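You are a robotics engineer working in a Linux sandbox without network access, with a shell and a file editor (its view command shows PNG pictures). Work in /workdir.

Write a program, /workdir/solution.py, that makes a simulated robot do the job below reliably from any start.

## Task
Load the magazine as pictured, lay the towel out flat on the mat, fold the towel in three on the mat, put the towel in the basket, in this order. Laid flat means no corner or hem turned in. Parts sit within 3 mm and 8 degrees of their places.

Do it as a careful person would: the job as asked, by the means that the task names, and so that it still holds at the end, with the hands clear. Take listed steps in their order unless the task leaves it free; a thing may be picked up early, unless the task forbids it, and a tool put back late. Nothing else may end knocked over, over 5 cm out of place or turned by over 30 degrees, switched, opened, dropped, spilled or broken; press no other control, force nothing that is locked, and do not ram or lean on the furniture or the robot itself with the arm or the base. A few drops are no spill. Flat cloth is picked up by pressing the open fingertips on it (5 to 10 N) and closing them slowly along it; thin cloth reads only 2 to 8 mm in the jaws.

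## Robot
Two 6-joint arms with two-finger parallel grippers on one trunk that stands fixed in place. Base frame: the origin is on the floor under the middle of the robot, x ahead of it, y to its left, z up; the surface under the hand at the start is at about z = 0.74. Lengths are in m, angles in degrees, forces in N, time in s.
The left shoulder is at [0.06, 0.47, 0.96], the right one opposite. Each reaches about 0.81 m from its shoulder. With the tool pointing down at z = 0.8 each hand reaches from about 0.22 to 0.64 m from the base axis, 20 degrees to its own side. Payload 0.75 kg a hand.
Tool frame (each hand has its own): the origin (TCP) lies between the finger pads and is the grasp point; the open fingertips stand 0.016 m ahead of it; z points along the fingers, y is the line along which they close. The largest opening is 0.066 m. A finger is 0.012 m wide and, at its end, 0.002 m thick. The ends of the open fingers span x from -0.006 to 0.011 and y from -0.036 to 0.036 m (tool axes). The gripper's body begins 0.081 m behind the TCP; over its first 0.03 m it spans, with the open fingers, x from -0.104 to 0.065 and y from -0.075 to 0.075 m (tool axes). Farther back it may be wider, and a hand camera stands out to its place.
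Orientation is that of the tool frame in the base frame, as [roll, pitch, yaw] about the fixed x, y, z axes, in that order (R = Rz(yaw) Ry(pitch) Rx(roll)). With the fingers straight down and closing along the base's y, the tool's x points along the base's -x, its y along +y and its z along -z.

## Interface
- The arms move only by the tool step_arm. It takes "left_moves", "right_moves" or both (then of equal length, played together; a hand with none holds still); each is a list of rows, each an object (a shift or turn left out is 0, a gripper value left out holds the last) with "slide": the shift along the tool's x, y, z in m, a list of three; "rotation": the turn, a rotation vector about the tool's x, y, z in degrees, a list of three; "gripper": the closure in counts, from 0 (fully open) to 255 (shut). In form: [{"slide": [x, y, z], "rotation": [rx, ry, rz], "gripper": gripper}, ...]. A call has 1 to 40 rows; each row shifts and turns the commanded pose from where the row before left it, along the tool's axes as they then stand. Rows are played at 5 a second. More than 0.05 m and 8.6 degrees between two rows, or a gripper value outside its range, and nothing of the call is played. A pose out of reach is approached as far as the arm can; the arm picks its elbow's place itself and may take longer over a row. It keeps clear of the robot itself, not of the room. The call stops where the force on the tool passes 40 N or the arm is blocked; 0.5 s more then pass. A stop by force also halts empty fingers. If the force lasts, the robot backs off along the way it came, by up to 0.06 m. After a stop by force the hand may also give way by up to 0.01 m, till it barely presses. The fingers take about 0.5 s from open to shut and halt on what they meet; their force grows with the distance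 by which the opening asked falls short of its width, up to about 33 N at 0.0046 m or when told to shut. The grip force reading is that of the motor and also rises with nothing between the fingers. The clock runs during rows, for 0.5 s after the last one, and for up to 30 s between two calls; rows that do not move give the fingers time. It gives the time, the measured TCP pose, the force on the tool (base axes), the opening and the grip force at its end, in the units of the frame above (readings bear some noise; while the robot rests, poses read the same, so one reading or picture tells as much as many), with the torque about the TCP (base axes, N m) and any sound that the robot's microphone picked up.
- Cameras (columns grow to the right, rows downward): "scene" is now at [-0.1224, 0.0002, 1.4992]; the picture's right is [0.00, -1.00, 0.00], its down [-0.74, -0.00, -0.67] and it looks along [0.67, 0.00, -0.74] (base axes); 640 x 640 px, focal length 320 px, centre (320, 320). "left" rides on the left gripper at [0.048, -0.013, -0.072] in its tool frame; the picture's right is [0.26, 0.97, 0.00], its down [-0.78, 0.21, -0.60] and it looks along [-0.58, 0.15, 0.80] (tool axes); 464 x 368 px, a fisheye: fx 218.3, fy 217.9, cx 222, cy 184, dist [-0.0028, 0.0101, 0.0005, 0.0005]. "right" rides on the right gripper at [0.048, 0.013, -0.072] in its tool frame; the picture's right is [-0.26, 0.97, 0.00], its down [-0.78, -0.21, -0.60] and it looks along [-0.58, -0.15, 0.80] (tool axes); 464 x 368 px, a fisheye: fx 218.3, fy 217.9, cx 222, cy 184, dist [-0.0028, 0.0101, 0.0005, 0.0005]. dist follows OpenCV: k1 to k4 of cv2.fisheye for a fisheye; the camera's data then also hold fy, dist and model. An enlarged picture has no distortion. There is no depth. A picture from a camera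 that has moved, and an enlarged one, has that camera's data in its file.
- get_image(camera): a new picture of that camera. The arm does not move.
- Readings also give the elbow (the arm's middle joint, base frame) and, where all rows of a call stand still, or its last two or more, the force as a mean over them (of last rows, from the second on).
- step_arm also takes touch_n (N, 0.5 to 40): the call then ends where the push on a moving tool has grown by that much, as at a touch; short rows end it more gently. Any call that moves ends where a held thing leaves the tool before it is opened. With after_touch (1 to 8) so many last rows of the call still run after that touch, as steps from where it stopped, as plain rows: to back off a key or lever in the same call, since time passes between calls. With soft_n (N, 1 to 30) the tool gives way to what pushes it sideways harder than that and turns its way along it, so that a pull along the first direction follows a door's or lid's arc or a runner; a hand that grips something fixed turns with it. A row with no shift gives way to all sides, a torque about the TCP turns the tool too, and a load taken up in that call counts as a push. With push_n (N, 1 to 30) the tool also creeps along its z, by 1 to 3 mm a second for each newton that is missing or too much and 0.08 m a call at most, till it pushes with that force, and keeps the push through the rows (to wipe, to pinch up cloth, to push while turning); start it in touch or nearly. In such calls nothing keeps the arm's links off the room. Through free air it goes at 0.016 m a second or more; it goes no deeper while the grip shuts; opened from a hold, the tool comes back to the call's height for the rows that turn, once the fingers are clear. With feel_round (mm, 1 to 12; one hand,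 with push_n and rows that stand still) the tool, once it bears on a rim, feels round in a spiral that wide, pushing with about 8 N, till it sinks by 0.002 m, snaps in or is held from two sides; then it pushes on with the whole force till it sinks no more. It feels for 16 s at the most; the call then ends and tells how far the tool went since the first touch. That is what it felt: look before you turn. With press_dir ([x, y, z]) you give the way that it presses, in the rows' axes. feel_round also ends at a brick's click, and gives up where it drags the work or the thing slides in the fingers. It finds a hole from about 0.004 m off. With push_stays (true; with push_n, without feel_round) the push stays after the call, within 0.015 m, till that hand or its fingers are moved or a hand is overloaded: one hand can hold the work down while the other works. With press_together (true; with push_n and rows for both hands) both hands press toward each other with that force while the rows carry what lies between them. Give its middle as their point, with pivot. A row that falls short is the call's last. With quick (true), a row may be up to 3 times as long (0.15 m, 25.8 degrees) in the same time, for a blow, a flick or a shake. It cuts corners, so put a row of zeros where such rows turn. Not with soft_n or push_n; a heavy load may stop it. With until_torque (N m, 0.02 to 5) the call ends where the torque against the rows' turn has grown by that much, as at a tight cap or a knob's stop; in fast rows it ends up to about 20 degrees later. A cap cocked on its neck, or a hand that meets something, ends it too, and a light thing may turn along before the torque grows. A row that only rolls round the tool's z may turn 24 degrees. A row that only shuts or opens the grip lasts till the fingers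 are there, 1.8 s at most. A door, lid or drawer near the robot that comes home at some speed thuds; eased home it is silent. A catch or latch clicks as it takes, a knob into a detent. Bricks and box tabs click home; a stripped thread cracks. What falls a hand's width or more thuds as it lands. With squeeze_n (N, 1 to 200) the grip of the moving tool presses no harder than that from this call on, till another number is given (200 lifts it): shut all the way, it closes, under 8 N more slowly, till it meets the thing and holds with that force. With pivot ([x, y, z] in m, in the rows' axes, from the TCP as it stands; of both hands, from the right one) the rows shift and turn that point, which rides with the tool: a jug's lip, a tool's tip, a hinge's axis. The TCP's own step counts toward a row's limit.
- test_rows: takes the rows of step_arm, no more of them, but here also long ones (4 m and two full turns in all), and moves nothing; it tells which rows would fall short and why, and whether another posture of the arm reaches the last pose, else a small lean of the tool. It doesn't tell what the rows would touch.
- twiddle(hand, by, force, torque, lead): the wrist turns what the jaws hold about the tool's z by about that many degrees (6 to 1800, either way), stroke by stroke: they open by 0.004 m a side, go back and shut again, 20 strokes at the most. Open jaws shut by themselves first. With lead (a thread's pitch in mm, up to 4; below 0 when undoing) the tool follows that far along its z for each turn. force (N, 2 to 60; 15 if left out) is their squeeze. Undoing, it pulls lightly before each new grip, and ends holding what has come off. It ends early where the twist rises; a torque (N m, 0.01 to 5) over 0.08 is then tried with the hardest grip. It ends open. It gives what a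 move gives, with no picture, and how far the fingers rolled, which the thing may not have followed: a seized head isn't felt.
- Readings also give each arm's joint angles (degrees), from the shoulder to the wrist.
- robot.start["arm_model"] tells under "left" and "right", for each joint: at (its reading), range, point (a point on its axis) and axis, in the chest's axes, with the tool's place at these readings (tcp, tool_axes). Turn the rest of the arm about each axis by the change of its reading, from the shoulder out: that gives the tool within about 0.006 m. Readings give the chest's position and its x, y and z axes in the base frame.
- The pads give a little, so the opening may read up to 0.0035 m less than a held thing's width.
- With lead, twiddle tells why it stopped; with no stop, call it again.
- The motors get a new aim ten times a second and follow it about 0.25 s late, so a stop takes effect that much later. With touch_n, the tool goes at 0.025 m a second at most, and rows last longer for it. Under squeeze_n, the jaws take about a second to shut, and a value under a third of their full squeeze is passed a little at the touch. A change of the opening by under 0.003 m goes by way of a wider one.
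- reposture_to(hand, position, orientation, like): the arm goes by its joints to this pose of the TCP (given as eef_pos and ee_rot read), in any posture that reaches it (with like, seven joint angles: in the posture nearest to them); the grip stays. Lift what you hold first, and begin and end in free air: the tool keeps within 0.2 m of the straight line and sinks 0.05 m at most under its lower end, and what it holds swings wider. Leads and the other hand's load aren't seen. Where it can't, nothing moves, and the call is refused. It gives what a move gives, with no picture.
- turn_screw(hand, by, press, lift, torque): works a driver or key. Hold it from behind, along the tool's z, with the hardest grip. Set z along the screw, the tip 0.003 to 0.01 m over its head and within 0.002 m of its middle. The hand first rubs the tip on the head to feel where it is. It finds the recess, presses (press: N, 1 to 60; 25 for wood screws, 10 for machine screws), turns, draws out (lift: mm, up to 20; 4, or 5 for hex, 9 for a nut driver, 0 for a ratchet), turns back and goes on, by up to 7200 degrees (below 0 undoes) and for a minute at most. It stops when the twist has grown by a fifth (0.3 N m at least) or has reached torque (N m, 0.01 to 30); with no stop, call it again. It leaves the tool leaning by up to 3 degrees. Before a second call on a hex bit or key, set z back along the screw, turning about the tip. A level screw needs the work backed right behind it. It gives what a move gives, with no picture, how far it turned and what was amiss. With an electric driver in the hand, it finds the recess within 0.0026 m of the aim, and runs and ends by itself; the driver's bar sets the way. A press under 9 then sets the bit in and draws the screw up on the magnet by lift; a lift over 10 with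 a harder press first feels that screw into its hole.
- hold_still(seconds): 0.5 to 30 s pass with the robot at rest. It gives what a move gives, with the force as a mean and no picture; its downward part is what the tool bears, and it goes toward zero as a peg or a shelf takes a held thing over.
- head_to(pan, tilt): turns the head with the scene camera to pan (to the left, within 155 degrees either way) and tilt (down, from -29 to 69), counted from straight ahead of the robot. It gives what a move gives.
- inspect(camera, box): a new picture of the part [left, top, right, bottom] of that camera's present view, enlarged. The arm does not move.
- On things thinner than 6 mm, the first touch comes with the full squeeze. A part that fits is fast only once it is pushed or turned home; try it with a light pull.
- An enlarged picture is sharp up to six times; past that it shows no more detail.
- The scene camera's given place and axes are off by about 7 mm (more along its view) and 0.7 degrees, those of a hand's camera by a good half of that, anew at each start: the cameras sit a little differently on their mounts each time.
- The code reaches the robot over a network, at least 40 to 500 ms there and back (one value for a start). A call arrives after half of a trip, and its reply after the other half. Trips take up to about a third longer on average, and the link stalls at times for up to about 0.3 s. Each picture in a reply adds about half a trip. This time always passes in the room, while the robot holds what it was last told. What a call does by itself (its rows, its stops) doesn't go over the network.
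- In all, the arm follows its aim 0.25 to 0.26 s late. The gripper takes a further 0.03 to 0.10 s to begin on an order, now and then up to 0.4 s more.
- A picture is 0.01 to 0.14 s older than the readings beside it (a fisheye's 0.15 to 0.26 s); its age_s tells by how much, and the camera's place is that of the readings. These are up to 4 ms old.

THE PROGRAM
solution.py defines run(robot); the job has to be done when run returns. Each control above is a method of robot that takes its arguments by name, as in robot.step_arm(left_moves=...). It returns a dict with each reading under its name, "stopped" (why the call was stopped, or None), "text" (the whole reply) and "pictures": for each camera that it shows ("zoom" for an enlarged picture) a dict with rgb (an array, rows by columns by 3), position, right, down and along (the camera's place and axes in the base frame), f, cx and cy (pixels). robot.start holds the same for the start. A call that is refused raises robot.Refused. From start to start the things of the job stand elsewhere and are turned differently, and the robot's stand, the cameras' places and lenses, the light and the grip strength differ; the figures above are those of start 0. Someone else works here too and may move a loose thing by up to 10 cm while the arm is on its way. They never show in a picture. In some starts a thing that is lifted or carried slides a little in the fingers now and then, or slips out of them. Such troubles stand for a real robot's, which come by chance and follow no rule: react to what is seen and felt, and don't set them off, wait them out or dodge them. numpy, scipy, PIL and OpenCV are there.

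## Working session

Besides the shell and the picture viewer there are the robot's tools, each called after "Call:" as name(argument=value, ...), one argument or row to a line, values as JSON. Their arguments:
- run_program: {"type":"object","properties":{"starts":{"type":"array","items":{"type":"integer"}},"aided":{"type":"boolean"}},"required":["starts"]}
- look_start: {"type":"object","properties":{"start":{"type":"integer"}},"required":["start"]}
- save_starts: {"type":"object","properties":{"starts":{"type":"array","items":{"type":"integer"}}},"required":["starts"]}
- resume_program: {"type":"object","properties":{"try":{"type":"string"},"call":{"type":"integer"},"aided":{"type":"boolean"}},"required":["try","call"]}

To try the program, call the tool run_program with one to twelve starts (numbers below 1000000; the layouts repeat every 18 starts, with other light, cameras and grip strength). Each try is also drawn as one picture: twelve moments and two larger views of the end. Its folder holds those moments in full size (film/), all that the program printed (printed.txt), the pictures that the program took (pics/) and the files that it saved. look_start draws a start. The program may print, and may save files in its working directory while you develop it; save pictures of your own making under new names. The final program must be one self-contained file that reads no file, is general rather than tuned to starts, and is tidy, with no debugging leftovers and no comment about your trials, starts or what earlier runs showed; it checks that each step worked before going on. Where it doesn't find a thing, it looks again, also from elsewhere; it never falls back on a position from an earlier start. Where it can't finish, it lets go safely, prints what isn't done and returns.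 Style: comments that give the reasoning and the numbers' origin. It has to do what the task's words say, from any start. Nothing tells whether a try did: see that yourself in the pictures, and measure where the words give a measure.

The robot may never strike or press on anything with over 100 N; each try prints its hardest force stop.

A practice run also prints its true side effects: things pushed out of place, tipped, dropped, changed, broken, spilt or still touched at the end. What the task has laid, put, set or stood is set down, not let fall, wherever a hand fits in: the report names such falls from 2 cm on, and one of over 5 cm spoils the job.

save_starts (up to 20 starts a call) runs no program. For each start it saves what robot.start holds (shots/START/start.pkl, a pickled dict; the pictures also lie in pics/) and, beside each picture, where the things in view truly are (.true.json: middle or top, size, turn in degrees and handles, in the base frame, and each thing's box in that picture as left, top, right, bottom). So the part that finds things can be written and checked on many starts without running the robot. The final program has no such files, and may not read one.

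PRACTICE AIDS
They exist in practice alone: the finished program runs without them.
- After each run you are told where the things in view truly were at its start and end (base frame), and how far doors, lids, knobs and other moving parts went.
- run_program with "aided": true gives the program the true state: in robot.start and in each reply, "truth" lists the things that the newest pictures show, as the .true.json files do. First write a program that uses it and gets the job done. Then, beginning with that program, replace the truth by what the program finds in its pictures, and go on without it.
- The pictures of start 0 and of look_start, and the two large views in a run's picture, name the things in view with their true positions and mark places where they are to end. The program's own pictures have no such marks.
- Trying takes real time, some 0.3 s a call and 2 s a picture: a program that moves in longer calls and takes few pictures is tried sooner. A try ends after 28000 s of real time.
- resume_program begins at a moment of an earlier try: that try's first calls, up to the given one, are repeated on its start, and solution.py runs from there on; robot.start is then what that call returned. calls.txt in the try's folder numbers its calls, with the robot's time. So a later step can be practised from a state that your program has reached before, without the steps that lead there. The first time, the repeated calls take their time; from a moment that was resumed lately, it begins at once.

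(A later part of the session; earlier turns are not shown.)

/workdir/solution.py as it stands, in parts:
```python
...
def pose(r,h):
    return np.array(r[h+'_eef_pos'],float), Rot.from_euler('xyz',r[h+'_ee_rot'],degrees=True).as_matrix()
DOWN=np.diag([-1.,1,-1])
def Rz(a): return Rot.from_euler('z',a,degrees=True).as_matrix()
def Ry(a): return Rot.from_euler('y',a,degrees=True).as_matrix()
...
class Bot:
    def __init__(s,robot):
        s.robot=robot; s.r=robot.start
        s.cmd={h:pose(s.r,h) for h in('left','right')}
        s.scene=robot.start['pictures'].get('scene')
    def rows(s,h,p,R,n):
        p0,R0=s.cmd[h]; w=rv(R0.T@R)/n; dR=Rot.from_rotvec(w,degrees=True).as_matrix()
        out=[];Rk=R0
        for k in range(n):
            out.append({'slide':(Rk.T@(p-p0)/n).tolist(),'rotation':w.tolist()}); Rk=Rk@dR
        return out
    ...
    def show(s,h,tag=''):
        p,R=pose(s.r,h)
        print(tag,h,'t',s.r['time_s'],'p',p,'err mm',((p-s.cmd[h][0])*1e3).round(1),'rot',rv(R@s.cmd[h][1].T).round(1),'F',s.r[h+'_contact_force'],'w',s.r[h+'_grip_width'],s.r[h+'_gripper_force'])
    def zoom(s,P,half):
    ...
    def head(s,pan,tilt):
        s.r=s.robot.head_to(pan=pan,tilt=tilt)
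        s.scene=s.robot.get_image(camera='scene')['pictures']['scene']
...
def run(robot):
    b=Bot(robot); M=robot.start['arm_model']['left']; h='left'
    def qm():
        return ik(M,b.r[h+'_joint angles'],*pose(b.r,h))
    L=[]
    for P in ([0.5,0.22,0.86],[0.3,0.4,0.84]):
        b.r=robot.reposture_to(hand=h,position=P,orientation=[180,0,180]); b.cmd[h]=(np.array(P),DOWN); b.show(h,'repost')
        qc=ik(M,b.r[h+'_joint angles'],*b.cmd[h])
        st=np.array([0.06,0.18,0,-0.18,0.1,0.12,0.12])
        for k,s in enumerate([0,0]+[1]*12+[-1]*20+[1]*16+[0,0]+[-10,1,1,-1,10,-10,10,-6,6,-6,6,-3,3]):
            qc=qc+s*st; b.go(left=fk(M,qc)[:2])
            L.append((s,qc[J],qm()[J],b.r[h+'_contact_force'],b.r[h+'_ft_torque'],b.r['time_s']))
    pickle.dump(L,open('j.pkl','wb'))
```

```bash
cd /workdir; cat > src/a_geometry.py <<'E'
import cv2
import numpy as np
from scipy import ndimage
from scipy.optimize import least_squares
from scipy.spatial.transform import Rotation

# ----------------------------------------------------------------------------
# Geometry and cameras
# ----------------------------------------------------------------------------

TABLE_Z = 0.740                 # the task gives the working surface's height
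MAT_Z = TABLE_Z + 0.004         # the mat is a 4 mm sheet ...
MAT_SIDE = 0.36                 # ... and square, which makes it the calibration target
UP = np.array([0.0, 0.0, 1.0])
DOWN = np.diag([-1.0, 1.0, -1.0])   # fingers straight down, closing along the base's y


class Trouble(Exception):
    """A step could not be done or did not work."""


class OutOfReach(Trouble):
    """The arm has no posture for a pose."""


def norm(v, axis=-1):
    return np.linalg.norm(v, axis=axis)


def unit(v):
    v = np.asarray(v, float)
    return v / np.maximum(norm(v), 1e-12)[..., None]


def at_height(p, z):
    return np.array([p[0], p[1], z])


def heading(v):
    """Direction of a vector on the table, in degrees."""
    return np.degrees(np.arctan2(v[1], v[0]))


def direction(angle):
    return np.array([np.cos(np.radians(angle)), np.sin(np.radians(angle)), 0.0])


def wrap(angle, period=360):
    return (angle + period / 2) % period - period / 2


def turn(vector):
    """Rotation matrix of a rotation vector in radians."""
    return cv2.Rodrigues(np.asarray(vector, float))[0]


def turn_vector(R):
    return Rotation.from_matrix(R).as_rotvec()


def rot_y(a):
    c, s = np.cos(a), np.sin(a)
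    return np.array([[c, 0, s], [0, 1, 0], [-s, 0, c]])


def rot_z(a):
    c, s = np.cos(a), np.sin(a)
    return np.array([[c, -s, 0], [s, c, 0], [0, 0, 1]])


def pointing(yaw, lean=0.0):
    """Tool axes with level jaws: the hand's camera looks towards `yaw`, and the
    fingers lean from straight down towards that side by `lean` (degrees)."""
    return rot_z(np.radians(yaw)) @ rot_y(np.radians(-lean)) @ DOWN


def sample(image, pixels):
    """Bilinear samples of an image at any array of (column, row); 0 outside."""
    flat = pixels.reshape(-1, 2).astype(np.float32)
    count = len(flat)
    grid = np.vstack([flat, np.zeros((1024 - count % 1024, 2), np.float32)]).reshape(-1, 1024, 2)
    out = cv2.remap(image, grid, None, cv2.INTER_LINEAR)
    return out.reshape(-1, *image.shape[2:])[:count].reshape(*pixels.shape[:-1], *image.shape[2:])


def blur(image, sigma):
    return cv2.GaussianBlur(image.astype(np.float32), (0, 0), sigma)


def disc(radius):
    return cv2.getStructuringElement(cv2.MORPH_ELLIPSE, (2 * radius + 1, 2 * radius + 1))


def outlines(mask):
    found = cv2.findContours(mask.astype(np.uint8), cv2.RETR_EXTERNAL, cv2.CHAIN_APPROX_NONE)[0]
    return [c[:, 0] for c in sorted(found, key=cv2.contourArea, reverse=True)]


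def robust(residuals):
    """Residuals whose squares sum to the Cauchy loss, so that outliers count little."""
    return np.sign(residuals) * np.sqrt(np.log1p(residuals ** 2))


class View:
    """A picture with its camera: place p, axes R (columns: right, down, along) and lens."""

    def __init__(self, picture):
        self.rgb = np.asarray(picture["rgb"], np.uint8)
        self.p = np.array(picture["position"], float)
        u, _, vt = np.linalg.svd(np.array([picture[k] for k in ("right", "down", "along")], float).T)
        self.R = u @ vt
        self.f = np.array([picture["f"], picture.get("fy", picture["f"])], float)
        # The given centre counts from the picture's corner, arrays from the first pixel's middle.
        self.c = np.array([picture["cx"], picture["cy"]], float) - 0.5
        self.dist = picture["dist"] if picture.get("model") == "fisheye" else None

    def _stretch(self, angle):
        k, s = self.dist, angle * angle
        return 1 + s * (k[0] + s * (k[1] + s * (k[2] + s * k[3])))

    def project(self, points):
        q = (np.asarray(points, float) - self.p) @ self.R
        if self.dist is None:
            return self.c + self.f * q[..., :2] / np.maximum(q[..., 2:], 1e-4)
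        r = np.maximum(norm(q[..., :2]), 1e-9)
        angle = np.arctan2(r, q[..., 2])
        return self.c + self.f * q[..., :2] * (angle * self._stretch(angle) / r)[..., None]

    def bearings(self, pixels):
        """Unit rays through pixels, in the camera's own axes."""
        m = (np.asarray(pixels, float) - self.c) / self.f
        if self.dist is None:
            return unit(np.concatenate([m, np.ones_like(m[..., :1])], -1))
        r = np.maximum(norm(m), 1e-9)
        angle = r
        for _ in range(6):
            angle = r / self._stretch(angle)
        return np.concatenate([m * (np.sin(angle) / r)[..., None], np.cos(angle)[..., None]], -1)

    def rays(self, pixels):
        return self.bearings(pixels) @ self.R.T

    def on_plane(self, pixels, z):
        """Where the rays through pixels meet the level plane at height z."""
        d = self.rays(pixels)
        return self.p + d * ((z - self.p[2]) / d[..., 2])[..., None]

    def inside(self, pixels, margin=0):
        size = np.array(self.rgb.shape[1::-1])
        return np.all((pixels >= margin) & (pixels <= size - 1 - margin), axis=-1)


class Plan:
    """A square grid on a level plane, for redrawing a picture as seen from above."""

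    def __init__(self, centre, half, cell):
        self.cell = cell
        self.size = int(round(2 * half / cell)) + 1
        self.origin = np.array([centre[0] - half, centre[1] - half])

    def points(self, cells, z):
        cells = np.asarray(cells, float)
        return np.concatenate([self.origin + cells * self.cell, np.full_like(cells[..., :1], z)], -1)

    def cells(self, points):
        return (np.asarray(points, float)[..., :2] - self.origin) / self.cell

    def grid(self, z):
        return self.points(np.dstack(np.meshgrid(np.arange(self.size), np.arange(self.size))), z)

    def draw(self, view, z, image=None):
        pixels = view.project(self.grid(z)).astype(np.float32)
        return cv2.remap(view.rgb if image is None else image, pixels, None, cv2.INTER_LINEAR)


class Rectangle:
    """A level rectangle: its middle, the heading of its first side and both side lengths."""

    def __init__(self, centre, yaw, size):
        self.centre, self.yaw, self.size = np.array(centre, float), yaw, np.array(size, float)
        self.axes = np.array([direction(yaw), direction(yaw + 90)])

    def point(self, local):
        return self.centre + np.asarray(local, float) @ self.axes

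    def local(self, points):
        return (np.asarray(points, float) - self.centre) @ self.axes.T

    def corners(self):
        return self.point(np.array([[1, 1], [1, -1], [-1, -1], [-1, 1]]) * self.size / 2)

    def outside(self, points):
        """How far points lie outside the rectangle; below 0 inside."""
        return np.max(np.abs(self.local(points)) - self.size / 2, axis=-1)
E
cat > src/b_arm.py <<'E'


# ----------------------------------------------------------------------------
# The arms
# ----------------------------------------------------------------------------

# All poses below are those of the point between the finger ends. In the tool's axes the
# ends stand 0.016 ahead of the TCP and span x from -0.006 to 0.011 (robot's data).
FINGER_END = np.array([0.0025, 0.0, 0.016])
MAX_OPENING = 0.066
ROW_TIME = 0.2
# Servo stiffness in N m/rad: the slope of the torque readings over a joint's lag.
STIFFNESS = np.array([100.0, 105.0, 150.0, 25.0, 30.0, 8.0])


class Arm:
    """Kinematics of one arm, and the errors that lie between its readings and its true pose.

    Joint angles are in radians and signed alike for both arms, so that the tool's axes are
    Rz(a0) Ry(a1 + a2) Rz(a3) Ry(a4) Rz(a5).
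    """

    def __init__(self, name, start):
        model = start["arm_model"][name]
        used = [0, 1, 3, 4, 5, 6]           # the model's third joint is a fixed dummy
        self.name, self.side = name, 1 if name == "left" else -1
        self.signs = np.array([-self.side, 1, 1, -self.side, 1, -self.side])
        self.limits = np.sort(np.radians(np.array(model["range"])[used]) * self.signs[:, None], axis=1)
        shoulder, elbow, wrist = (np.array(model["point"][j]) for j in (1, 3, 5))
        self.shoulder = shoulder + start["chest position"]
        self.upper, self.fore = norm(elbow - shoulder), norm(wrist - elbow)
        self.hand = norm(np.array(model["tcp"]) - wrist)
        # The upper arm is cranked: it leans further than the shoulder's angle says.
        forward = direction(self.signs[0] * model["at"][0])
        self.crank = (np.arctan2((elbow - shoulder) @ forward, (elbow - shoulder)[2])
                      - np.radians(model["at"][1]))
        # Stay 12 degrees short of the stretched elbow, where small errors have no answer.
        self.limits[2, 0] = self.crank + np.radians(12)
        self.offsets = np.zeros(6)          # true minus read joint angles
        self.shift = np.zeros(3)            # the shoulder's error in the mat's frame
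        self.mount = np.zeros(6)            # the camera's error on its mount (shift, turn)
        self.read(start)
        self.command = self.chain(self.joints)[:2]      # the pose that the rows build on
        self.goal = self.joints + self.offsets          # the true joints last aimed for
        self.drift = np.zeros(6)            # the way each joint last moved, -1 to 1

    def read(self, reply):
        coarse = np.radians(np.delete(reply[self.name + "_joint angles"], 2)) * self.signs
        R = Rotation.from_euler("xyz", reply[self.name + "_ee_rot"], degrees=True).as_matrix()
        self.tcp = np.array(reply[self.name + "_eef_pos"], float), R
        # The pose is read more finely than the joints: one least-squares step carries that over.
        p, R_coarse, axes, points = self.chain(coarse)
        jacobian = np.vstack([np.cross(axes, p - points).T / 1e-4, axes.T / 1e-3, np.eye(6) / 1e-3])
        error = np.r_[(self.tcp[0] - p) / 1e-4, turn_vector(R @ R_coarse.T) / 1e-3, np.zeros(6)]
        self.joints = coarse + np.linalg.lstsq(jacobian, error, rcond=None)[0]
        self.opening = reply[self.name + "_grip_width"]
        self.force = np.array(reply[self.name + "_contact_force"], float)

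    def chain(self, a):
        """TCP, tool axes, and each joint's axis with a point on it."""
        waist = rot_z(a[0])
        fore = waist @ rot_y(a[1] + a[2])
        rolled = fore @ rot_z(a[3])
        R = rolled @ rot_y(a[4]) @ rot_z(a[5])
        elbow = self.shoulder + self.upper * (waist @ rot_y(a[1] + self.crank))[:, 2]
        wrist = elbow + self.fore * fore[:, 2]
        axes = np.array([UP, waist[:, 1], waist[:, 1], fore[:, 2], rolled[:, 1], R[:, 2]])
        points = np.array([self.shoulder, self.shoulder, elbow, wrist, wrist, wrist])
        return wrist + self.hand * R[:, 2], R, axes, points

    def pose_of(self, true_joints):
        p, R = self.chain(true_joints)[:2]
        return p + self.shift + R @ FINGER_END, R

    def pose(self):
        """Where the finger ends truly are."""
        return self.pose_of(self.joints + self.offsets)

    def aim(self):
        """Where the finger ends were last sent."""
        return self.pose_of(self.goal)

    def solve(self, p, R, near=None):
        """True joints for a pose. The wrist's posture is the one nearest to `near`;
        without it, the unflipped one."""
        reach = np.asarray(p, float) - R @ FINGER_END - self.hand * R[:, 2] - self.shift - self.shoulder
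        cosine = (reach @ reach - self.upper ** 2 - self.fore ** 2) / (2 * self.upper * self.fore)
        if abs(cosine) >= 1:
            raise OutOfReach("the %s arm is too short" % self.name)
        bend = np.arccos(cosine)
        lean = (np.arctan2(norm(reach[:2]), reach[2])
                - np.arctan2(self.fore * np.sin(bend), self.upper + self.fore * cosine))
        waist = np.arctan2(reach[1], reach[0])
        W = (rot_z(waist) @ rot_y(lean + bend)).T @ R
        a = np.array([waist, lean - self.crank, bend + self.crank, np.arctan2(W[1, 2], W[0, 2]),
                      np.arccos(np.clip(W[2, 2], -1, 1)), np.arctan2(W[2, 1], -W[2, 0])])
        if near is not None:
            flipped = a * [1, 1, 1, 1, -1, 1] + [0, 0, 0, np.pi, 0, np.pi]
            a = min((near + wrap(b - near, 2 * np.pi) for b in (a, flipped)), key=lambda b: norm(b - near))
        # Four degrees are kept free for the friction allowance.
        margin = np.radians([4, 4, 0, 4, 4, 4])
        if np.any(a - self.offsets < self.limits[:, 0] + margin) or np.any(a - self.offsets > self.limits[:, 1] - margin):
            raise OutOfReach("a joint of the %s arm is at its end" % self.name)
        return a

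    def reaches(self, p, R):
        try:
            self.solve(p, R)
        except OutOfReach:
            return False
        return True

    def lag(self, a, drift):
        """Command minus resting angle for joints that have moved the way `drift` says.

        Gear friction grows with the load, so the band of the shoulder and elbow depends on the
        weight's lever (link masses estimated from the arm's size). Fitted to slow sweeps.
        """
        p, R, axes, points = self.chain(a)
        weights = [(0.8, (points[1] + points[2]) / 2), (0.7, (points[2] + points[3]) / 2), (0.9, p - 0.13 * R[:, 2])]
        shoulder, elbow = (sum(9.81 * m * (axes[j] @ np.cross(points[j] - c, UP)) for m, c in weights[j - 1:])
                           for j in (1, 2))
        middle = [0, -0.22 * shoulder, -0.08 * elbow, 0, 0, 0]
        band = [0.1, 0.18 * abs(shoulder), 0.45, 0.2, 0.2, 0.15]
        return np.radians(middle + drift * band)

    def command_for(self, true_joints, drift, push):
        """The TCP command that brings the arm to these joints and pushes with `push` (N) there."""
        p, R, axes, points = self.chain(true_joints)
        torque = np.cross(axes, p + R @ FINGER_END - points) @ push
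        a = true_joints - self.offsets + self.lag(true_joints, drift) + torque / STIFFNESS
        a[2] = max(a[2], self.crank + np.radians(9))
        return self.chain(a)[:2]

    def place_camera(self, p, R, joints, errors=None):
        """A hand camera's true place and axes from those that were read at `joints`."""
        offsets, shift, mount = errors or (self.offsets, self.shift, self.mount)
        (p0, R0), (p1, R1) = self.chain(joints)[:2], self.chain(joints + offsets)[:2]
        change = R1 @ R0.T
        return p1 + shift + change @ (p + R @ mount[:3] - p0), change @ R @ turn(mount[3:])


def rows_between(start, end, count):
    """`count` equal rows that carry the commanded pose from `start` to `end`."""
    (p0, R), (p1, R1) = start, end
    spin = turn_vector(R.T @ R1) / count
    rows = []
    for _ in range(count):
        rows.append({"slide": (R.T @ (p1 - p0) / count).tolist(), "rotation": np.degrees(spin).tolist()})
        R = R @ turn(spin)
    return rows


def closure(opening):
    """Gripper counts for an opening in metres."""
    return int(np.clip(round(255 * (1 - opening / MAX_OPENING)), 0, 255))


class Rig:
    """The robot, moved and seen in true coordinates."""

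    def __init__(self, robot):
        self.robot = robot
        self.left, self.right = Arm("left", robot.start), Arm("right", robot.start)
        self.arms = (self.left, self.right)
        self.scene = None                   # the latest whole picture of the head's camera
        self.head_fix = np.zeros(3), np.eye(3)
        self.reply = robot.start

    def take(self, reply):
        self.reply = reply
        for arm in self.arms:
            arm.read(reply)
        return reply

    # --- motion ---

    def anchor(self, arm):
        """Make the commanded pose known again, by sending the arm to where it is."""
        joints = arm.joints + arm.offsets
        p, R = arm.command_for(joints, np.zeros(6), np.zeros(3))
        self.take(self.robot.reposture_to(
            hand=arm.name, position=p.tolist(),
            orientation=Rotation.from_matrix(R).as_euler("xyz", degrees=True).tolist(),
            like=np.insert(np.degrees(arm.joints * arm.signs), 2, 0).tolist()))
        arm.command, arm.goal, arm.drift = (p, R), joints, np.zeros(6)

    def leg(self, arm, start, end, count, swing):
        """True joints along one leg: a straight line, or with `swing` even turns of the joints."""
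        shares = np.arange(1, count + 1) / count
        if swing:
            return [start + share * (arm.solve(*end) - start) for share in shares]
        p0, R0 = arm.pose_of(start)
        spin = turn_vector(R0.T @ end[1])
        path = [start]
        for share in shares:
            path.append(arm.solve(p0 + share * (end[0] - p0), R0 @ turn(share * spin), path[-1]))
        return path[1:]

    def move(self, paths, speed=0.2, swing=False, opening=None, push=None, rest=0, **options):
        """Take arms through their waypoints (p, R) in step; returns why it stopped, or None.

        `opening` is set at the start, `push` (N, base axes) is built up on the last leg, and
        `rest` rows stand still at the end.
        """
        tracks = {arm: [arm.goal] for arm in paths}
        for index in range(len(next(iter(paths.values())))):
            ends = {arm: (np.asarray(path[index][0], float), path[index][1]) for arm, path in paths.items()}
            count = 1
            for arm, end in ends.items():
                start = tracks[arm][-1]
                sweep = np.abs(self.leg(arm, start, end, 1 if swing else 6, swing)[-1] - start).max()
                # 7 degrees a row keep every joint within its speed.
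                count = max(count, norm(end[0] - arm.pose_of(start)[0]) / (speed * ROW_TIME), np.degrees(sweep) / 7)
            count = int(np.ceil(count))
            for arm, end in ends.items():
                tracks[arm] += self.leg(arm, tracks[arm][-1], end, count, swing)
        steps = len(next(iter(tracks.values()))) - 1
        shares = np.clip((np.arange(1, steps + 1) - steps + count) / count, 0, 1)
        pushes = shares[:, None] * (np.zeros(3) if push is None else np.asarray(push, float))
        openings = [opening] + [None] * (steps - 1)
        return self.play({arm: track[1:] for arm, track in tracks.items()}, pushes, openings, rest, **options)

    def go(self, arm, p, R=None, **options):
        return self.move({arm: [(p, arm.aim()[1] if R is None else R)]}, **options)

    def play(self, tracks, pushes, openings, rest, **options):
        """Turn joint tracks into rows, with an allowance for each joint's friction, and play them."""
        rows = {arm: [] for arm in tracks}
        states = {arm: [] for arm in tracks}            # after each row: command, goal, drift
        now = {arm: (arm.command, arm.goal, arm.drift) for arm in tracks}
        for index, (push, opening) in enumerate(zip(pushes, openings)):
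            following, parts = {}, 1
            for arm, track in tracks.items():
                command, goal, drift = now[arm]
                # A joint counts as having turned round after a quarter of a degree.
                drift = np.clip(drift + np.degrees(track[index] - goal) / 0.125, -1, 1)
                target = arm.command_for(track[index], drift, push)
                following[arm] = target, track[index], drift
                parts = max(parts, norm(target[0] - command[0]) / 0.049,
                            np.degrees(norm(turn_vector(command[1].T @ target[1]))) / 8.4)
            parts = int(np.ceil(parts))
            for arm in tracks:
                new = rows_between(now[arm][0], following[arm][0], parts)
                if opening is not None:
                    new[0]["gripper"] = closure(opening[arm] if isinstance(opening, dict) else opening)
                rows[arm] += new
                states[arm] += [following[arm]] * parts
            now = following
        for arm in tracks:
            rows[arm] += [{"slide": [0.0, 0.0, 0.0]}] * rest
        total = len(next(iter(rows.values())))
        size = int(np.ceil(total / np.ceil(total / 40)))
        for first in range(0, total, size):
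            reply = self.take(self.robot.step_arm(
                **{arm.name + "_moves": rows[arm][first:first + size] for arm in tracks}, **options))
            short = [text for key, text in reply.items() if "short" in key]
            if reply["stopped"] or short:
                for arm in tracks:
                    arm.command, arm.goal, arm.drift = arm.tcp, arm.joints + arm.offsets, np.zeros(6)
                    self.anchor(arm)
                return reply["stopped"] or short[0]
        for arm in tracks:
            arm.command, arm.goal, arm.drift = now[arm]
        return None

    def grip(self, arms, opening, rows=1, push=None, rest=2, **options):
        """Change the opening evenly over some rows while the arms hold their aim."""
        starts = {arm: arm.opening for arm in arms}
        openings = [{arm: starts[arm] + (opening - starts[arm]) * (k + 1) / rows for arm in arms} for k in range(rows)]
        pushes = np.tile(np.zeros(3) if push is None else push, (rows, 1))
        return self.play({arm: [arm.goal] * rows for arm in arms}, pushes, openings, rest, **options)

    # --- pictures ---

    def _correct(self, view, arm):
        if arm is None:
            view.p, view.R = view.p + self.head_fix[0], self.head_fix[1] @ view.R
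        else:
            view.raw = view.p, view.R, arm.joints
            view.p, view.R = arm.place_camera(*view.raw)
        return view

    def look(self, arm=None):
        """A whole picture from a hand's camera, or without an arm from the head's."""
        name = arm.name if arm else "scene"
        view = self._correct(View(self.robot.get_image(camera=name)["pictures"][name]), arm)
        if arm is None:
            self.scene = view
        return view

    def enlarge(self, box, arm=None):
        reply = self.robot.inspect(camera=arm.name if arm else "scene", box=[int(round(b)) for b in box])
        return self._correct(View(reply["pictures"]["zoom"]), arm)

    def look_at(self, points):
        """The head's enlarged picture of the smallest square that shows all these points."""
        pixels = self.scene.project(points)
        low, high = pixels.min(0), pixels.max(0)
        width = self.scene.rgb.shape[1]
        half = min((high - low).max() / 2, width / 2)
        centre = np.clip((low + high) / 2, half, width - half)
        return self.enlarge([*(centre - half), *(centre + half)])

    def look_over(self, centre, half):
        """The head's enlarged picture of a level square."""
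        return self.look_at(Rectangle(centre, 0, [2 * half, 2 * half]).corners())
E
cat > src/c_calibration.py <<'E'


# ----------------------------------------------------------------------------
# Calibration on the mat
# ----------------------------------------------------------------------------

def mat_region(view, seeds):
    """Pixels of the mat's colour that hang together with the seed points, or None."""
    image = blur(view.rgb, 0.8)
    pixels = view.project(seeds)
    pixels = pixels[view.inside(pixels, 2)]
    r, g, b = sample(image, pixels).T
    greenish = (g > 1.03 * r) & (g > 0.88 * b) & (g > 60)
    if greenish.sum() < 5:
        return None
    # Colours are compared with the seeds' in logarithms, which cancels light and colour cast.
    ratio = np.log(image + 4) - np.log(np.median(sample(image, pixels[greenish]), axis=0) + 4)
    light = ratio.mean(2)
    alike = (np.abs(light) < 0.25) & (norm(ratio - light[..., None]) < 0.06)
    count, labels = cv2.connectedComponents(cv2.morphologyEx(alike.astype(np.uint8), cv2.MORPH_OPEN, disc(1)))
    hits = np.bincount(labels[tuple(np.round(pixels).astype(int).T[::-1])], minlength=count)
    hits[0] = 0
    return np.isin(labels, np.flatnonzero(hits >= max(3, 0.1 * hits.max()))) if hits.max() >= 3 else None


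def mat_edge_bearings(view, mat):
    """Rays to the places where the mat borders on the table, to a fraction of a pixel."""
    steps = np.linspace(-0.13, 0.13, 9)
    region = mat_region(view, mat.point([[a, b] for a in steps for b in steps]))
    if region is None:
        return np.zeros((0, 3))
    pixels = np.vstack(outlines(region)).astype(float)
    soft = blur(region, 2)
    outward = -unit(sample(np.dstack([cv2.Sobel(soft, -1, 1, 0), cv2.Sobel(soft, -1, 0, 1)]), pixels))
    along = np.arange(-4, 6.01, 0.25)
    profile = sample(blur(view.rgb, 0.8), pixels[:, None] + along[:, None] * outward[:, None])
    inner, outer = profile[:, :5].mean(1), profile[:, -5:].mean(1)
    # The table is a darker grey; black fingers or the red towel only hide the edge.
    table = (outer[:, 1] > 0.3 * inner[:, 1]) & (outer[:, 1] < 0.85 * inner[:, 1]) & (outer[:, 0] < 1.25 * outer[:, 1])
    slope = profile[:, :-2, 1] - profile[:, 2:, 1]
    weight = np.maximum(slope - 0.5 * slope.max(1, keepdims=True), 0) ** 2
    offset = weight @ along[1:-1] / (weight.sum(1) + 1e-9)
    return view.bearings((pixels + offset[:, None] * outward)[table][::3])


def off_the_sides(bearings, p, R, mat):
    """Angle of each ray from each of the mat's four sides, for a camera at p, R."""
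    corners = mat.corners() - p
    return bearings @ R.T @ unit(np.cross(corners, np.roll(corners, -1, 0))).T


def fit_camera_to_mat(view, mat):
    """The camera pose that lays the seen edges on the mat's sides: (p, R, rays, their sides)."""
    bearings = mat_edge_bearings(view, mat)
    if len(bearings) < 40:
        return None

    def misses(x):
        return off_the_sides(bearings, view.p + x[:3], turn(x[3:]) @ view.R, mat) * view.f[0]

    x, every = np.zeros(6), np.arange(len(bearings))
    for tolerance in (20, 10, 5, 2, 1, 0.5):            # pixels
        sides = np.abs(misses(x)).argmin(1)
        x = least_squares(lambda x: np.r_[0.5 * robust(misses(x)[every, sides] / tolerance), x[:3] / 0.02, x[3:] / 0.07],
                          x, method="lm").x
    good = np.abs(misses(x)[every, sides]) < 0.8
    if good.mean() < 0.6 or np.sum(np.bincount(sides[good], minlength=4) >= 8) < 3:
        return None
    return view.p + x[:3], turn(x[3:]) @ view.R, bearings[good], sides[good]


def find_mat(view):
    """The mat in a picture of the head's camera, as a rectangle, or None."""
    plan = Plan([0.55, 0.0], 0.55, 0.005)
    top = blur(plan.draw(view, MAT_Z), 1) + 4
    r, g, b = np.moveaxis(top, 2, 0)
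    # The mat is the largest patch that is both greener and lighter than the table, and plain.
    green = np.clip(np.log(g * g / (r * b)), -0.3, 0.3) + 0.3 * np.log(np.minimum(g, 150))
    rough = np.minimum(np.abs(cv2.Laplacian(np.log(g), -1)), 0.1)
    side = int(0.3 / plan.cell)
    score = cv2.blur(green - 5 * rough, (side, side), borderType=cv2.BORDER_CONSTANT)
    centre = plan.points(cv2.minMaxLoc(score)[3], MAT_Z)
    steps = np.linspace(-0.1, 0.1, 7)
    region = mat_region(view, centre + [[a, b, 0] for a in steps for b in steps])
    if region is None:
        return None
    middle, size, yaw = cv2.minAreaRect(view.on_plane(outlines(region)[0], MAT_Z)[:, :2].astype(np.float32))
    if np.abs(np.array(size) - MAT_SIDE).max() > 0.04:
        return None
    return Rectangle(at_height(middle, MAT_Z), wrap(yaw, 90), [MAT_SIDE, MAT_SIDE])


def calibrate_head(rig):
    """Find the mat and correct the head's camera so that it shows a level square of the
    right size. From here on the mat defines the coordinates."""
    for pan, tilt in ((0, 52), (-8, 46), (8, 58)):
        rig.take(rig.robot.head_to(pan=pan, tilt=tilt))
        mat = find_mat(rig.look())
        if mat is None:
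            continue
        view = rig.look_over(mat.centre, 0.22)
        fit = fit_camera_to_mat(view, mat)
        if fit is not None:
            rig.head_fix = fit[0] - view.p, fit[1] @ view.R.T
            rig.look()
            return mat
    raise Trouble("the mat was not found")


def finger_end_bearings(view, arm):
    """Rays to the short near edge of each finger's end, seen dark against the mat, with the
    edges' places in the tool's axes. The end is 12 mm wide and 2 mm thick (robot's data)."""
    green = blur(view.rgb[..., 1], 0.7)
    threshold = (np.percentile(green, 80) + np.percentile(green, 10)) / 2
    fine = cv2.resize(green, None, fx=4, fy=4, interpolation=cv2.INTER_CUBIC)
    pixels = (np.vstack(outlines(fine < threshold)) + 0.5) / 4 - 0.5
    tcp, R = arm.tcp
    eye, rays = R.T @ (view.raw[0] - tcp), view.bearings(pixels) @ (R.T @ view.raw[1]).T
    points = eye + rays * ((FINGER_END[2] - eye[2]) / rays[:, 2])[:, None]
    found = []
    for sign in (-1, 1):
        edge = FINGER_END + [0.0058, sign * (arm.opening / 2 + 0.001), 0]
        near = np.flatnonzero((np.abs(points[:, 1] - edge[1]) < 0.012) & (np.abs(points[:, 0] - edge[0]) < 0.02))
        if len(near) == 0:
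            return []
        top = near[points[near, 0] > points[near, 0].max() - 0.0004]
        if np.ptp(points[top, 1]) > 0.004:
            return []
        middle = [points[top, 0].mean(), (points[top, 1].min() + points[top, 1].max()) / 2, FINGER_END[2]]
        found.append((unit(view.raw[1].T @ R @ (middle - eye)), view.raw[1].T @ (tcp + R @ edge - view.raw[0])))
    return found


def calibrate_arm(rig, arm, mat):
    """Fit the joints' offsets and the camera's mount to views of the mat and of the fingers."""
    s = arm.side
    sightings, fingers = [], []

    def sight():
        view = rig.look(arm)
        fit = fit_camera_to_mat(view, mat)
        if fit is not None:
            sightings.append((view.raw, fit[2], fit[3]))

    def misses(x):
        errors = x[:6], x[6:9], x[9:]
        parts = [off_the_sides(rays, *arm.place_camera(*raw, errors), mat)[np.arange(len(rays)), sides] * 218
                 for raw, rays, sides in sightings]
        return parts, [(unit(turn(x[12:]).T @ (edge - x[9:12])) - ray) * 218 for ray, edge in fingers]

    def solve():
        # The priors are the sizes of the errors that the robot's data give.
        spread = np.r_[np.radians([2, 1.5, 1.5, 4, 4, 4]), 0.008, 0.008, 0.002, [0.005] * 3, [0.008] * 3]
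        x = np.r_[arm.offsets, arm.shift, arm.mount]
        for tolerance in (5, 0.5):
            def residuals(x):
                edges, ends = misses(x)
                return np.concatenate([0.5 * robust(e / tolerance) for e in edges] + [e / 0.1 for e in ends] + [x / spread])
            x = least_squares(residuals, x, method="lm").x
        arm.goal = arm.goal + x[:6] - arm.offsets
        arm.offsets, arm.shift, arm.mount = x[:6], x[6:9], x[9:]
        return np.median(np.abs(np.concatenate(misses(x)[0])))

    # Stations on the robot's side of the mat, well above the table and short of the card.
    # They spread over reach, height and the turn of the wrist: (x, y from the mat, z, yaw, lean, roll).
    near = min(mat.centre[0] - 0.10, 0.42)
    stations = [(near - 0.04, 0.08, 0.87, -10, 0, 0), (near, 0.05, 0.97, 20, 5, 12), (0.27, 0.32, 0.98, -75, 0, -10),
                (near + 0.03, 0.3, 0.92, -85, 8, 0), (0.24, 0.1, 0.9, -15, 25, -12), (near - 0.03, 0.14, 1.02, -50, -12, 10),
                (near, 0.12, 0.89, -110, 0, 0), (0.3, 0.2, 1.05, -30, 10, 0), (near - 0.02, 0.1, 0.94, 40, 0, 0)]
    for x, y, z, yaw, lean, roll in stations:
        p = np.array([x, mat.centre[1] + s * y, z])
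        R = pointing(s * yaw, lean) @ turn([np.radians(s * roll), 0, 0])
        while not arm.reaches(p + 0.02 * unit(at_height(p - arm.shoulder, 0)), R) and norm((p - arm.shoulder)[:2]) > 0.3:
            p -= 0.02 * unit(at_height(p - arm.shoulder, 0))
        if not arm.reaches(p, R):
            continue
        rig.go(arm, p, R, swing=True, speed=0.25, opening=0.05, rest=2)
        sight()
        if len(fingers) < 4:
            fingers += finger_end_bearings(rig.enlarge([120, 60, 324, 264], arm), arm)
        if len(sightings) >= 7 and len(fingers) >= 2:
            break
    if len(sightings) < 4 or len(fingers) < 2 or solve() > 0.6:
        raise Trouble("the %s arm could not be calibrated" % arm.name)


def park(rig, *arms, **options):
    """Raise arms to the side, where they hide nothing of the table from the head."""
    rig.move({arm: [([0.22, arm.side * 0.57, 1.08], pointing(0))] for arm in arms}, swing=True, speed=0.25, **options)


def calibrate(rig):
    for arm in rig.arms:
        rig.anchor(arm)
    park(rig, *rig.arms)
    mat = calibrate_head(rig)
    for arm in rig.arms:
        calibrate_arm(rig, arm, mat)
        park(rig, arm)
    return mat
E
cat > dev/hooks.py <<'E'

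# ---- development hooks (not part of the final program) ----
import pickle, time, base64, zlib
np.set_printoptions(precision=4,suppress=True,linewidth=170)
_N=[0]; LAGS=[]
def _wrap():
    c0=Rig._correct
    def corr(self,view,arm):
        v=c0(self,view,arm); _N[0]+=1
        d={k:x for k,x in v.__dict__.items()}; d['rgb']=cv2.imencode('.png',v.rgb[...,::-1])[1]
        d['cam']=arm.name if arm else 'scene'; d['poses']={a.name:a.pose() for a in self.arms}; d['open']={a.name:a.opening for a in self.arms}
        import traceback; d['who']=[f.name for f in traceback.extract_stack()[-7:-1]]
        d['t']=self.reply['time_s']; d['truth']=getattr(self,'truth',None); v.n=_N[0]
        pickle.dump(d,open('v%03d.pkl'%_N[0],'wb')); return v
    Rig._correct=corr
    t0=Rig.take
    def take(self,r):
        if 'truth' in r: self.truth=r['truth']
        odd={k:x for k,x in r.items() if not k.startswith(('left_','right_','chest','head','time','left joints','right joints','text','truth','pictures')) and x}
        if odd: print('  [%.0f]'%r['time_s'],str(odd)[:300])
        return t0(self,r)
    Rig.take=take
    p0=Rig.play
    def play(self,tracks,pushes,openings,rest,**o):
        g={a:a.goal for a in tracks}
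        out=p0(self,tracks,pushes,openings,rest,**o)
        if out is None and not np.any(pushes[-1]):
            for a in tracks:
                last=tracks[a][-1]-(tracks[a][-2] if len(tracks[a])>1 else g[a])
                LAGS.append((a.name,a.goal.copy(),a.drift.copy(),a.lag(a.goal,a.drift)+a.goal-a.offsets-a.joints,last,rest,a.goal-g[a]))
        return out
    Rig.play=play
_wrap()
def dump_state(rig,mat):
    pickle.dump(dict(head=rig.head_fix,mat=(mat.centre,mat.yaw),arms={a.name:(a.offsets,a.shift,a.mount) for a in rig.arms}),open('state.pkl','wb'))
def show(rig,arm,tag=''):
    p,R=arm.pose(); q,Q=arm.aim()
    print('  [%.0f]'%rig.reply['time_s'],tag,arm.name,p.round(4),'err',((p-q)*1e3).round(1),np.degrees(turn_vector(R@Q.T)).round(1),'F',arm.force,'w',arm.opening)
def truth(rig,name):
    return [t for t in rig.truth if t['name']==name]
def run(robot):
    t0=time.time()
    try: main(robot)
    finally:
        pickle.dump(LAGS,open('lags.pkl','wb')); print('wall',round(time.time()-t0))
E
cat > build.sh <<'E'
#!/bin/bash
# usage: build.sh experiment.py   (dev build)
cd /workdir; cat src/[a-y]_*.py > lib.py; cat lib.py dev/hooks.py "$@" > solution.py; python3 -c "import ast;ast.parse(open('solution.py').read())"
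E
chmod +x build.sh
cat > dv.py <<'E'
from lib import *
import pickle,glob
np.set_printoptions(precision=4,suppress=True,linewidth=170)
def load(f):
    d=pickle.load(open(f,'rb')); v=View.__new__(View); v.__dict__.update(d); v.rgb=cv2.imdecode(d['rgb'],1)[...,::-1].copy(); v.file=f; return v
def views(run,who=None,cam=None):
    out=[]
    for f in sorted(glob.glob(f'runs/{run}/v[0-9]*.pkl')):
        d=pickle.load(open(f,'rb'))
        if (who is None or who in d['who']) and (cam is None or d['cam']==cam): out.append(load(f))
    return out
def sheet(ims,out='m.png',cols=4,w=450,labels=None):
    T=[]
    for k,i in enumerate(ims):
        lab=labels[k] if labels else ''
        if isinstance(i,View): lab=lab or i.file[5:-4].replace('start','s')+' %.0fs'%i.t; i=i.rgb
        if i.ndim==2: i=np.dstack([np.clip(i*(255 if i.max()<=1 else 1),0,255).astype(np.uint8)]*3)
        i=cv2.resize(i,(w,int(i.shape[0]*w/i.shape[1])),interpolation=cv2.INTER_AREA if w<i.shape[1] else cv2.INTER_CUBIC); i=np.ascontiguousarray(i)
        cv2.putText(i,lab,(3,13),0,0.45,(255,255,0),1,cv2.LINE_AA); T.append(i)
    h=max(i.shape[0] for i in T); W=np.zeros((h*((len(T)+cols-1)//cols),w*cols,3),np.uint8)
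    for k,i in enumerate(T): W[k//cols*h:k//cols*h+i.shape[0],k%cols*w:k%cols*w+w]=i
    cv2.imwrite(out,W[...,::-1])
E
cat > dev/e6.py <<'E'
def main(robot):
    rig=Rig(robot); mat=calibrate(rig); dump_state(rig,mat)
    print('mat',mat.centre,mat.yaw,rig.head_fix[0])
    for a in rig.arms: print(np.degrees(a.offsets).round(2),(a.shift*1e3).round(1),(a.mount[:3]*1e3).round(1),np.degrees(a.mount[3:]).round(2))
    L,Rr=rig.arms
    mag=mat.centre+[0.065,0.27,0.02]
    rig.look_over(mat.centre+[-0.02,0.42,0],0.27); rig.look_over(mag,0.09)
    for yaw,d in ((-90,(0,-0.05)),(-135,(-0.04,-0.04)),(0,(0.02,0))):
        p=at_height(mag[:2]+d,0.85)
        if yaw==0: p[0]=min(p[0],0.47)
        if not L.reaches(p,pointing(yaw)): continue
        rig.go(L,p+[0,0,0.06],pointing(yaw),swing=True); rig.go(L,p,rest=1,speed=0.08); show(rig,L)
        rig.look(L); rig.enlarge([100,20,344,264],L); rig.look_at([p+[0,0.13,0.2],p-[0,0.13,0.05]])
        rig.go(L,p+[0,0,0.06])
    park(rig,L)
    # towel: take the top of the heap
    t=truth(rig,'towel') or [x for x in robot.start['truth'] if x['name']=='towel']
    tm=np.array([x for x in robot.start['truth'] if x['name']=='mat'][0]['top'])
    c=np.array(t[0]['centre'])+mat.centre-tm
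    rig.go(Rr,at_height(c,0.87),pointing(0),swing=True,opening=0.06); rig.look(Rr)
    rig.go(Rr,at_height(c,0.748),speed=0.06); show(rig,Rr)
    rig.grip([Rr],0,rows=6); show(rig,Rr); rig.look(Rr)
    rig.go(Rr,at_height(c,0.95),speed=0.1); show(rig,Rr); rig.look_over(at_height(c,0.85),0.2)
    H=np.array([0.36,-0.15,1.2])
    for yaw,lean in((45,30),(0,15),(100,15)):
        rig.go(Rr,H,pointing(yaw,lean),speed=0.12,rest=5); show(rig,Rr); rig.look_at([H+[0,0.2,0.03],H-[0,0.2,0.45]])
        print(truth(rig,'towel'))
E
./build.sh dev/e6.py; python3 - <<'E'
import sys; sys.path.insert(0,'/workdir')
from dv import *
for i in range(18):
    s=pickle.load(open(f'shots/{i}/start.pkl','rb')); 
    for n in('left','right'):
        a=Arm(n,s); p,R=a.pose(); assert norm(p-R@FINGER_END-s[n+'_eef_pos'])<2e-4,(p,s[n+'_eef_pos']); assert np.abs(a.solve(p,R)-a.joints).max()<1e-6
print(a.upper,a.fore,a.hand,np.degrees(a.crank))
import json
for f in sorted(glob.glob('runs/004_*/pics/003_scene.png')):
    j=json.load(open(f[:-3]+'json')); j['rgb']=cv2.imread(f)[...,::-1]; m=find_mat(View(j)); print(f,m and (m.centre,m.yaw))
E
```

```text
0.3058678636274167 0.2999728154349991 0.19981263723798853 11.232999189715366
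runs/004_start1/pics/003_scene.png (array([ 0.4183, -0.0369,  0.744 ]), 0.0)
runs/004_start11/pics/003_scene.png (array([ 0.437 , -0.0367,  0.744 ]), -0.5502395629882812)
runs/004_start12/pics/003_scene.png (array([ 0.5693, -0.0768,  0.744 ]), -0.16623687744140625)
runs/004_start13/pics/003_scene.png (array([ 0.4156, -0.1242,  0.744 ]), 0.07346592098474503)
runs/004_start2/pics/003_scene.png (array([ 0.4783, -0.1899,  0.744 ]), -0.0514984130859375)
runs/004_start3/pics/003_scene.png (array([ 0.4602, -0.0723,  0.744 ]), -0.188018798828125)
runs/004_start5/pics/003_scene.png (array([ 0.4106, -0.1252,  0.744 ]), 0.013229744508862495)
runs/004_start6/pics/003_scene.png (array([ 0.4199, -0.1204,  0.744 ]), 0.6667253375053406)
```

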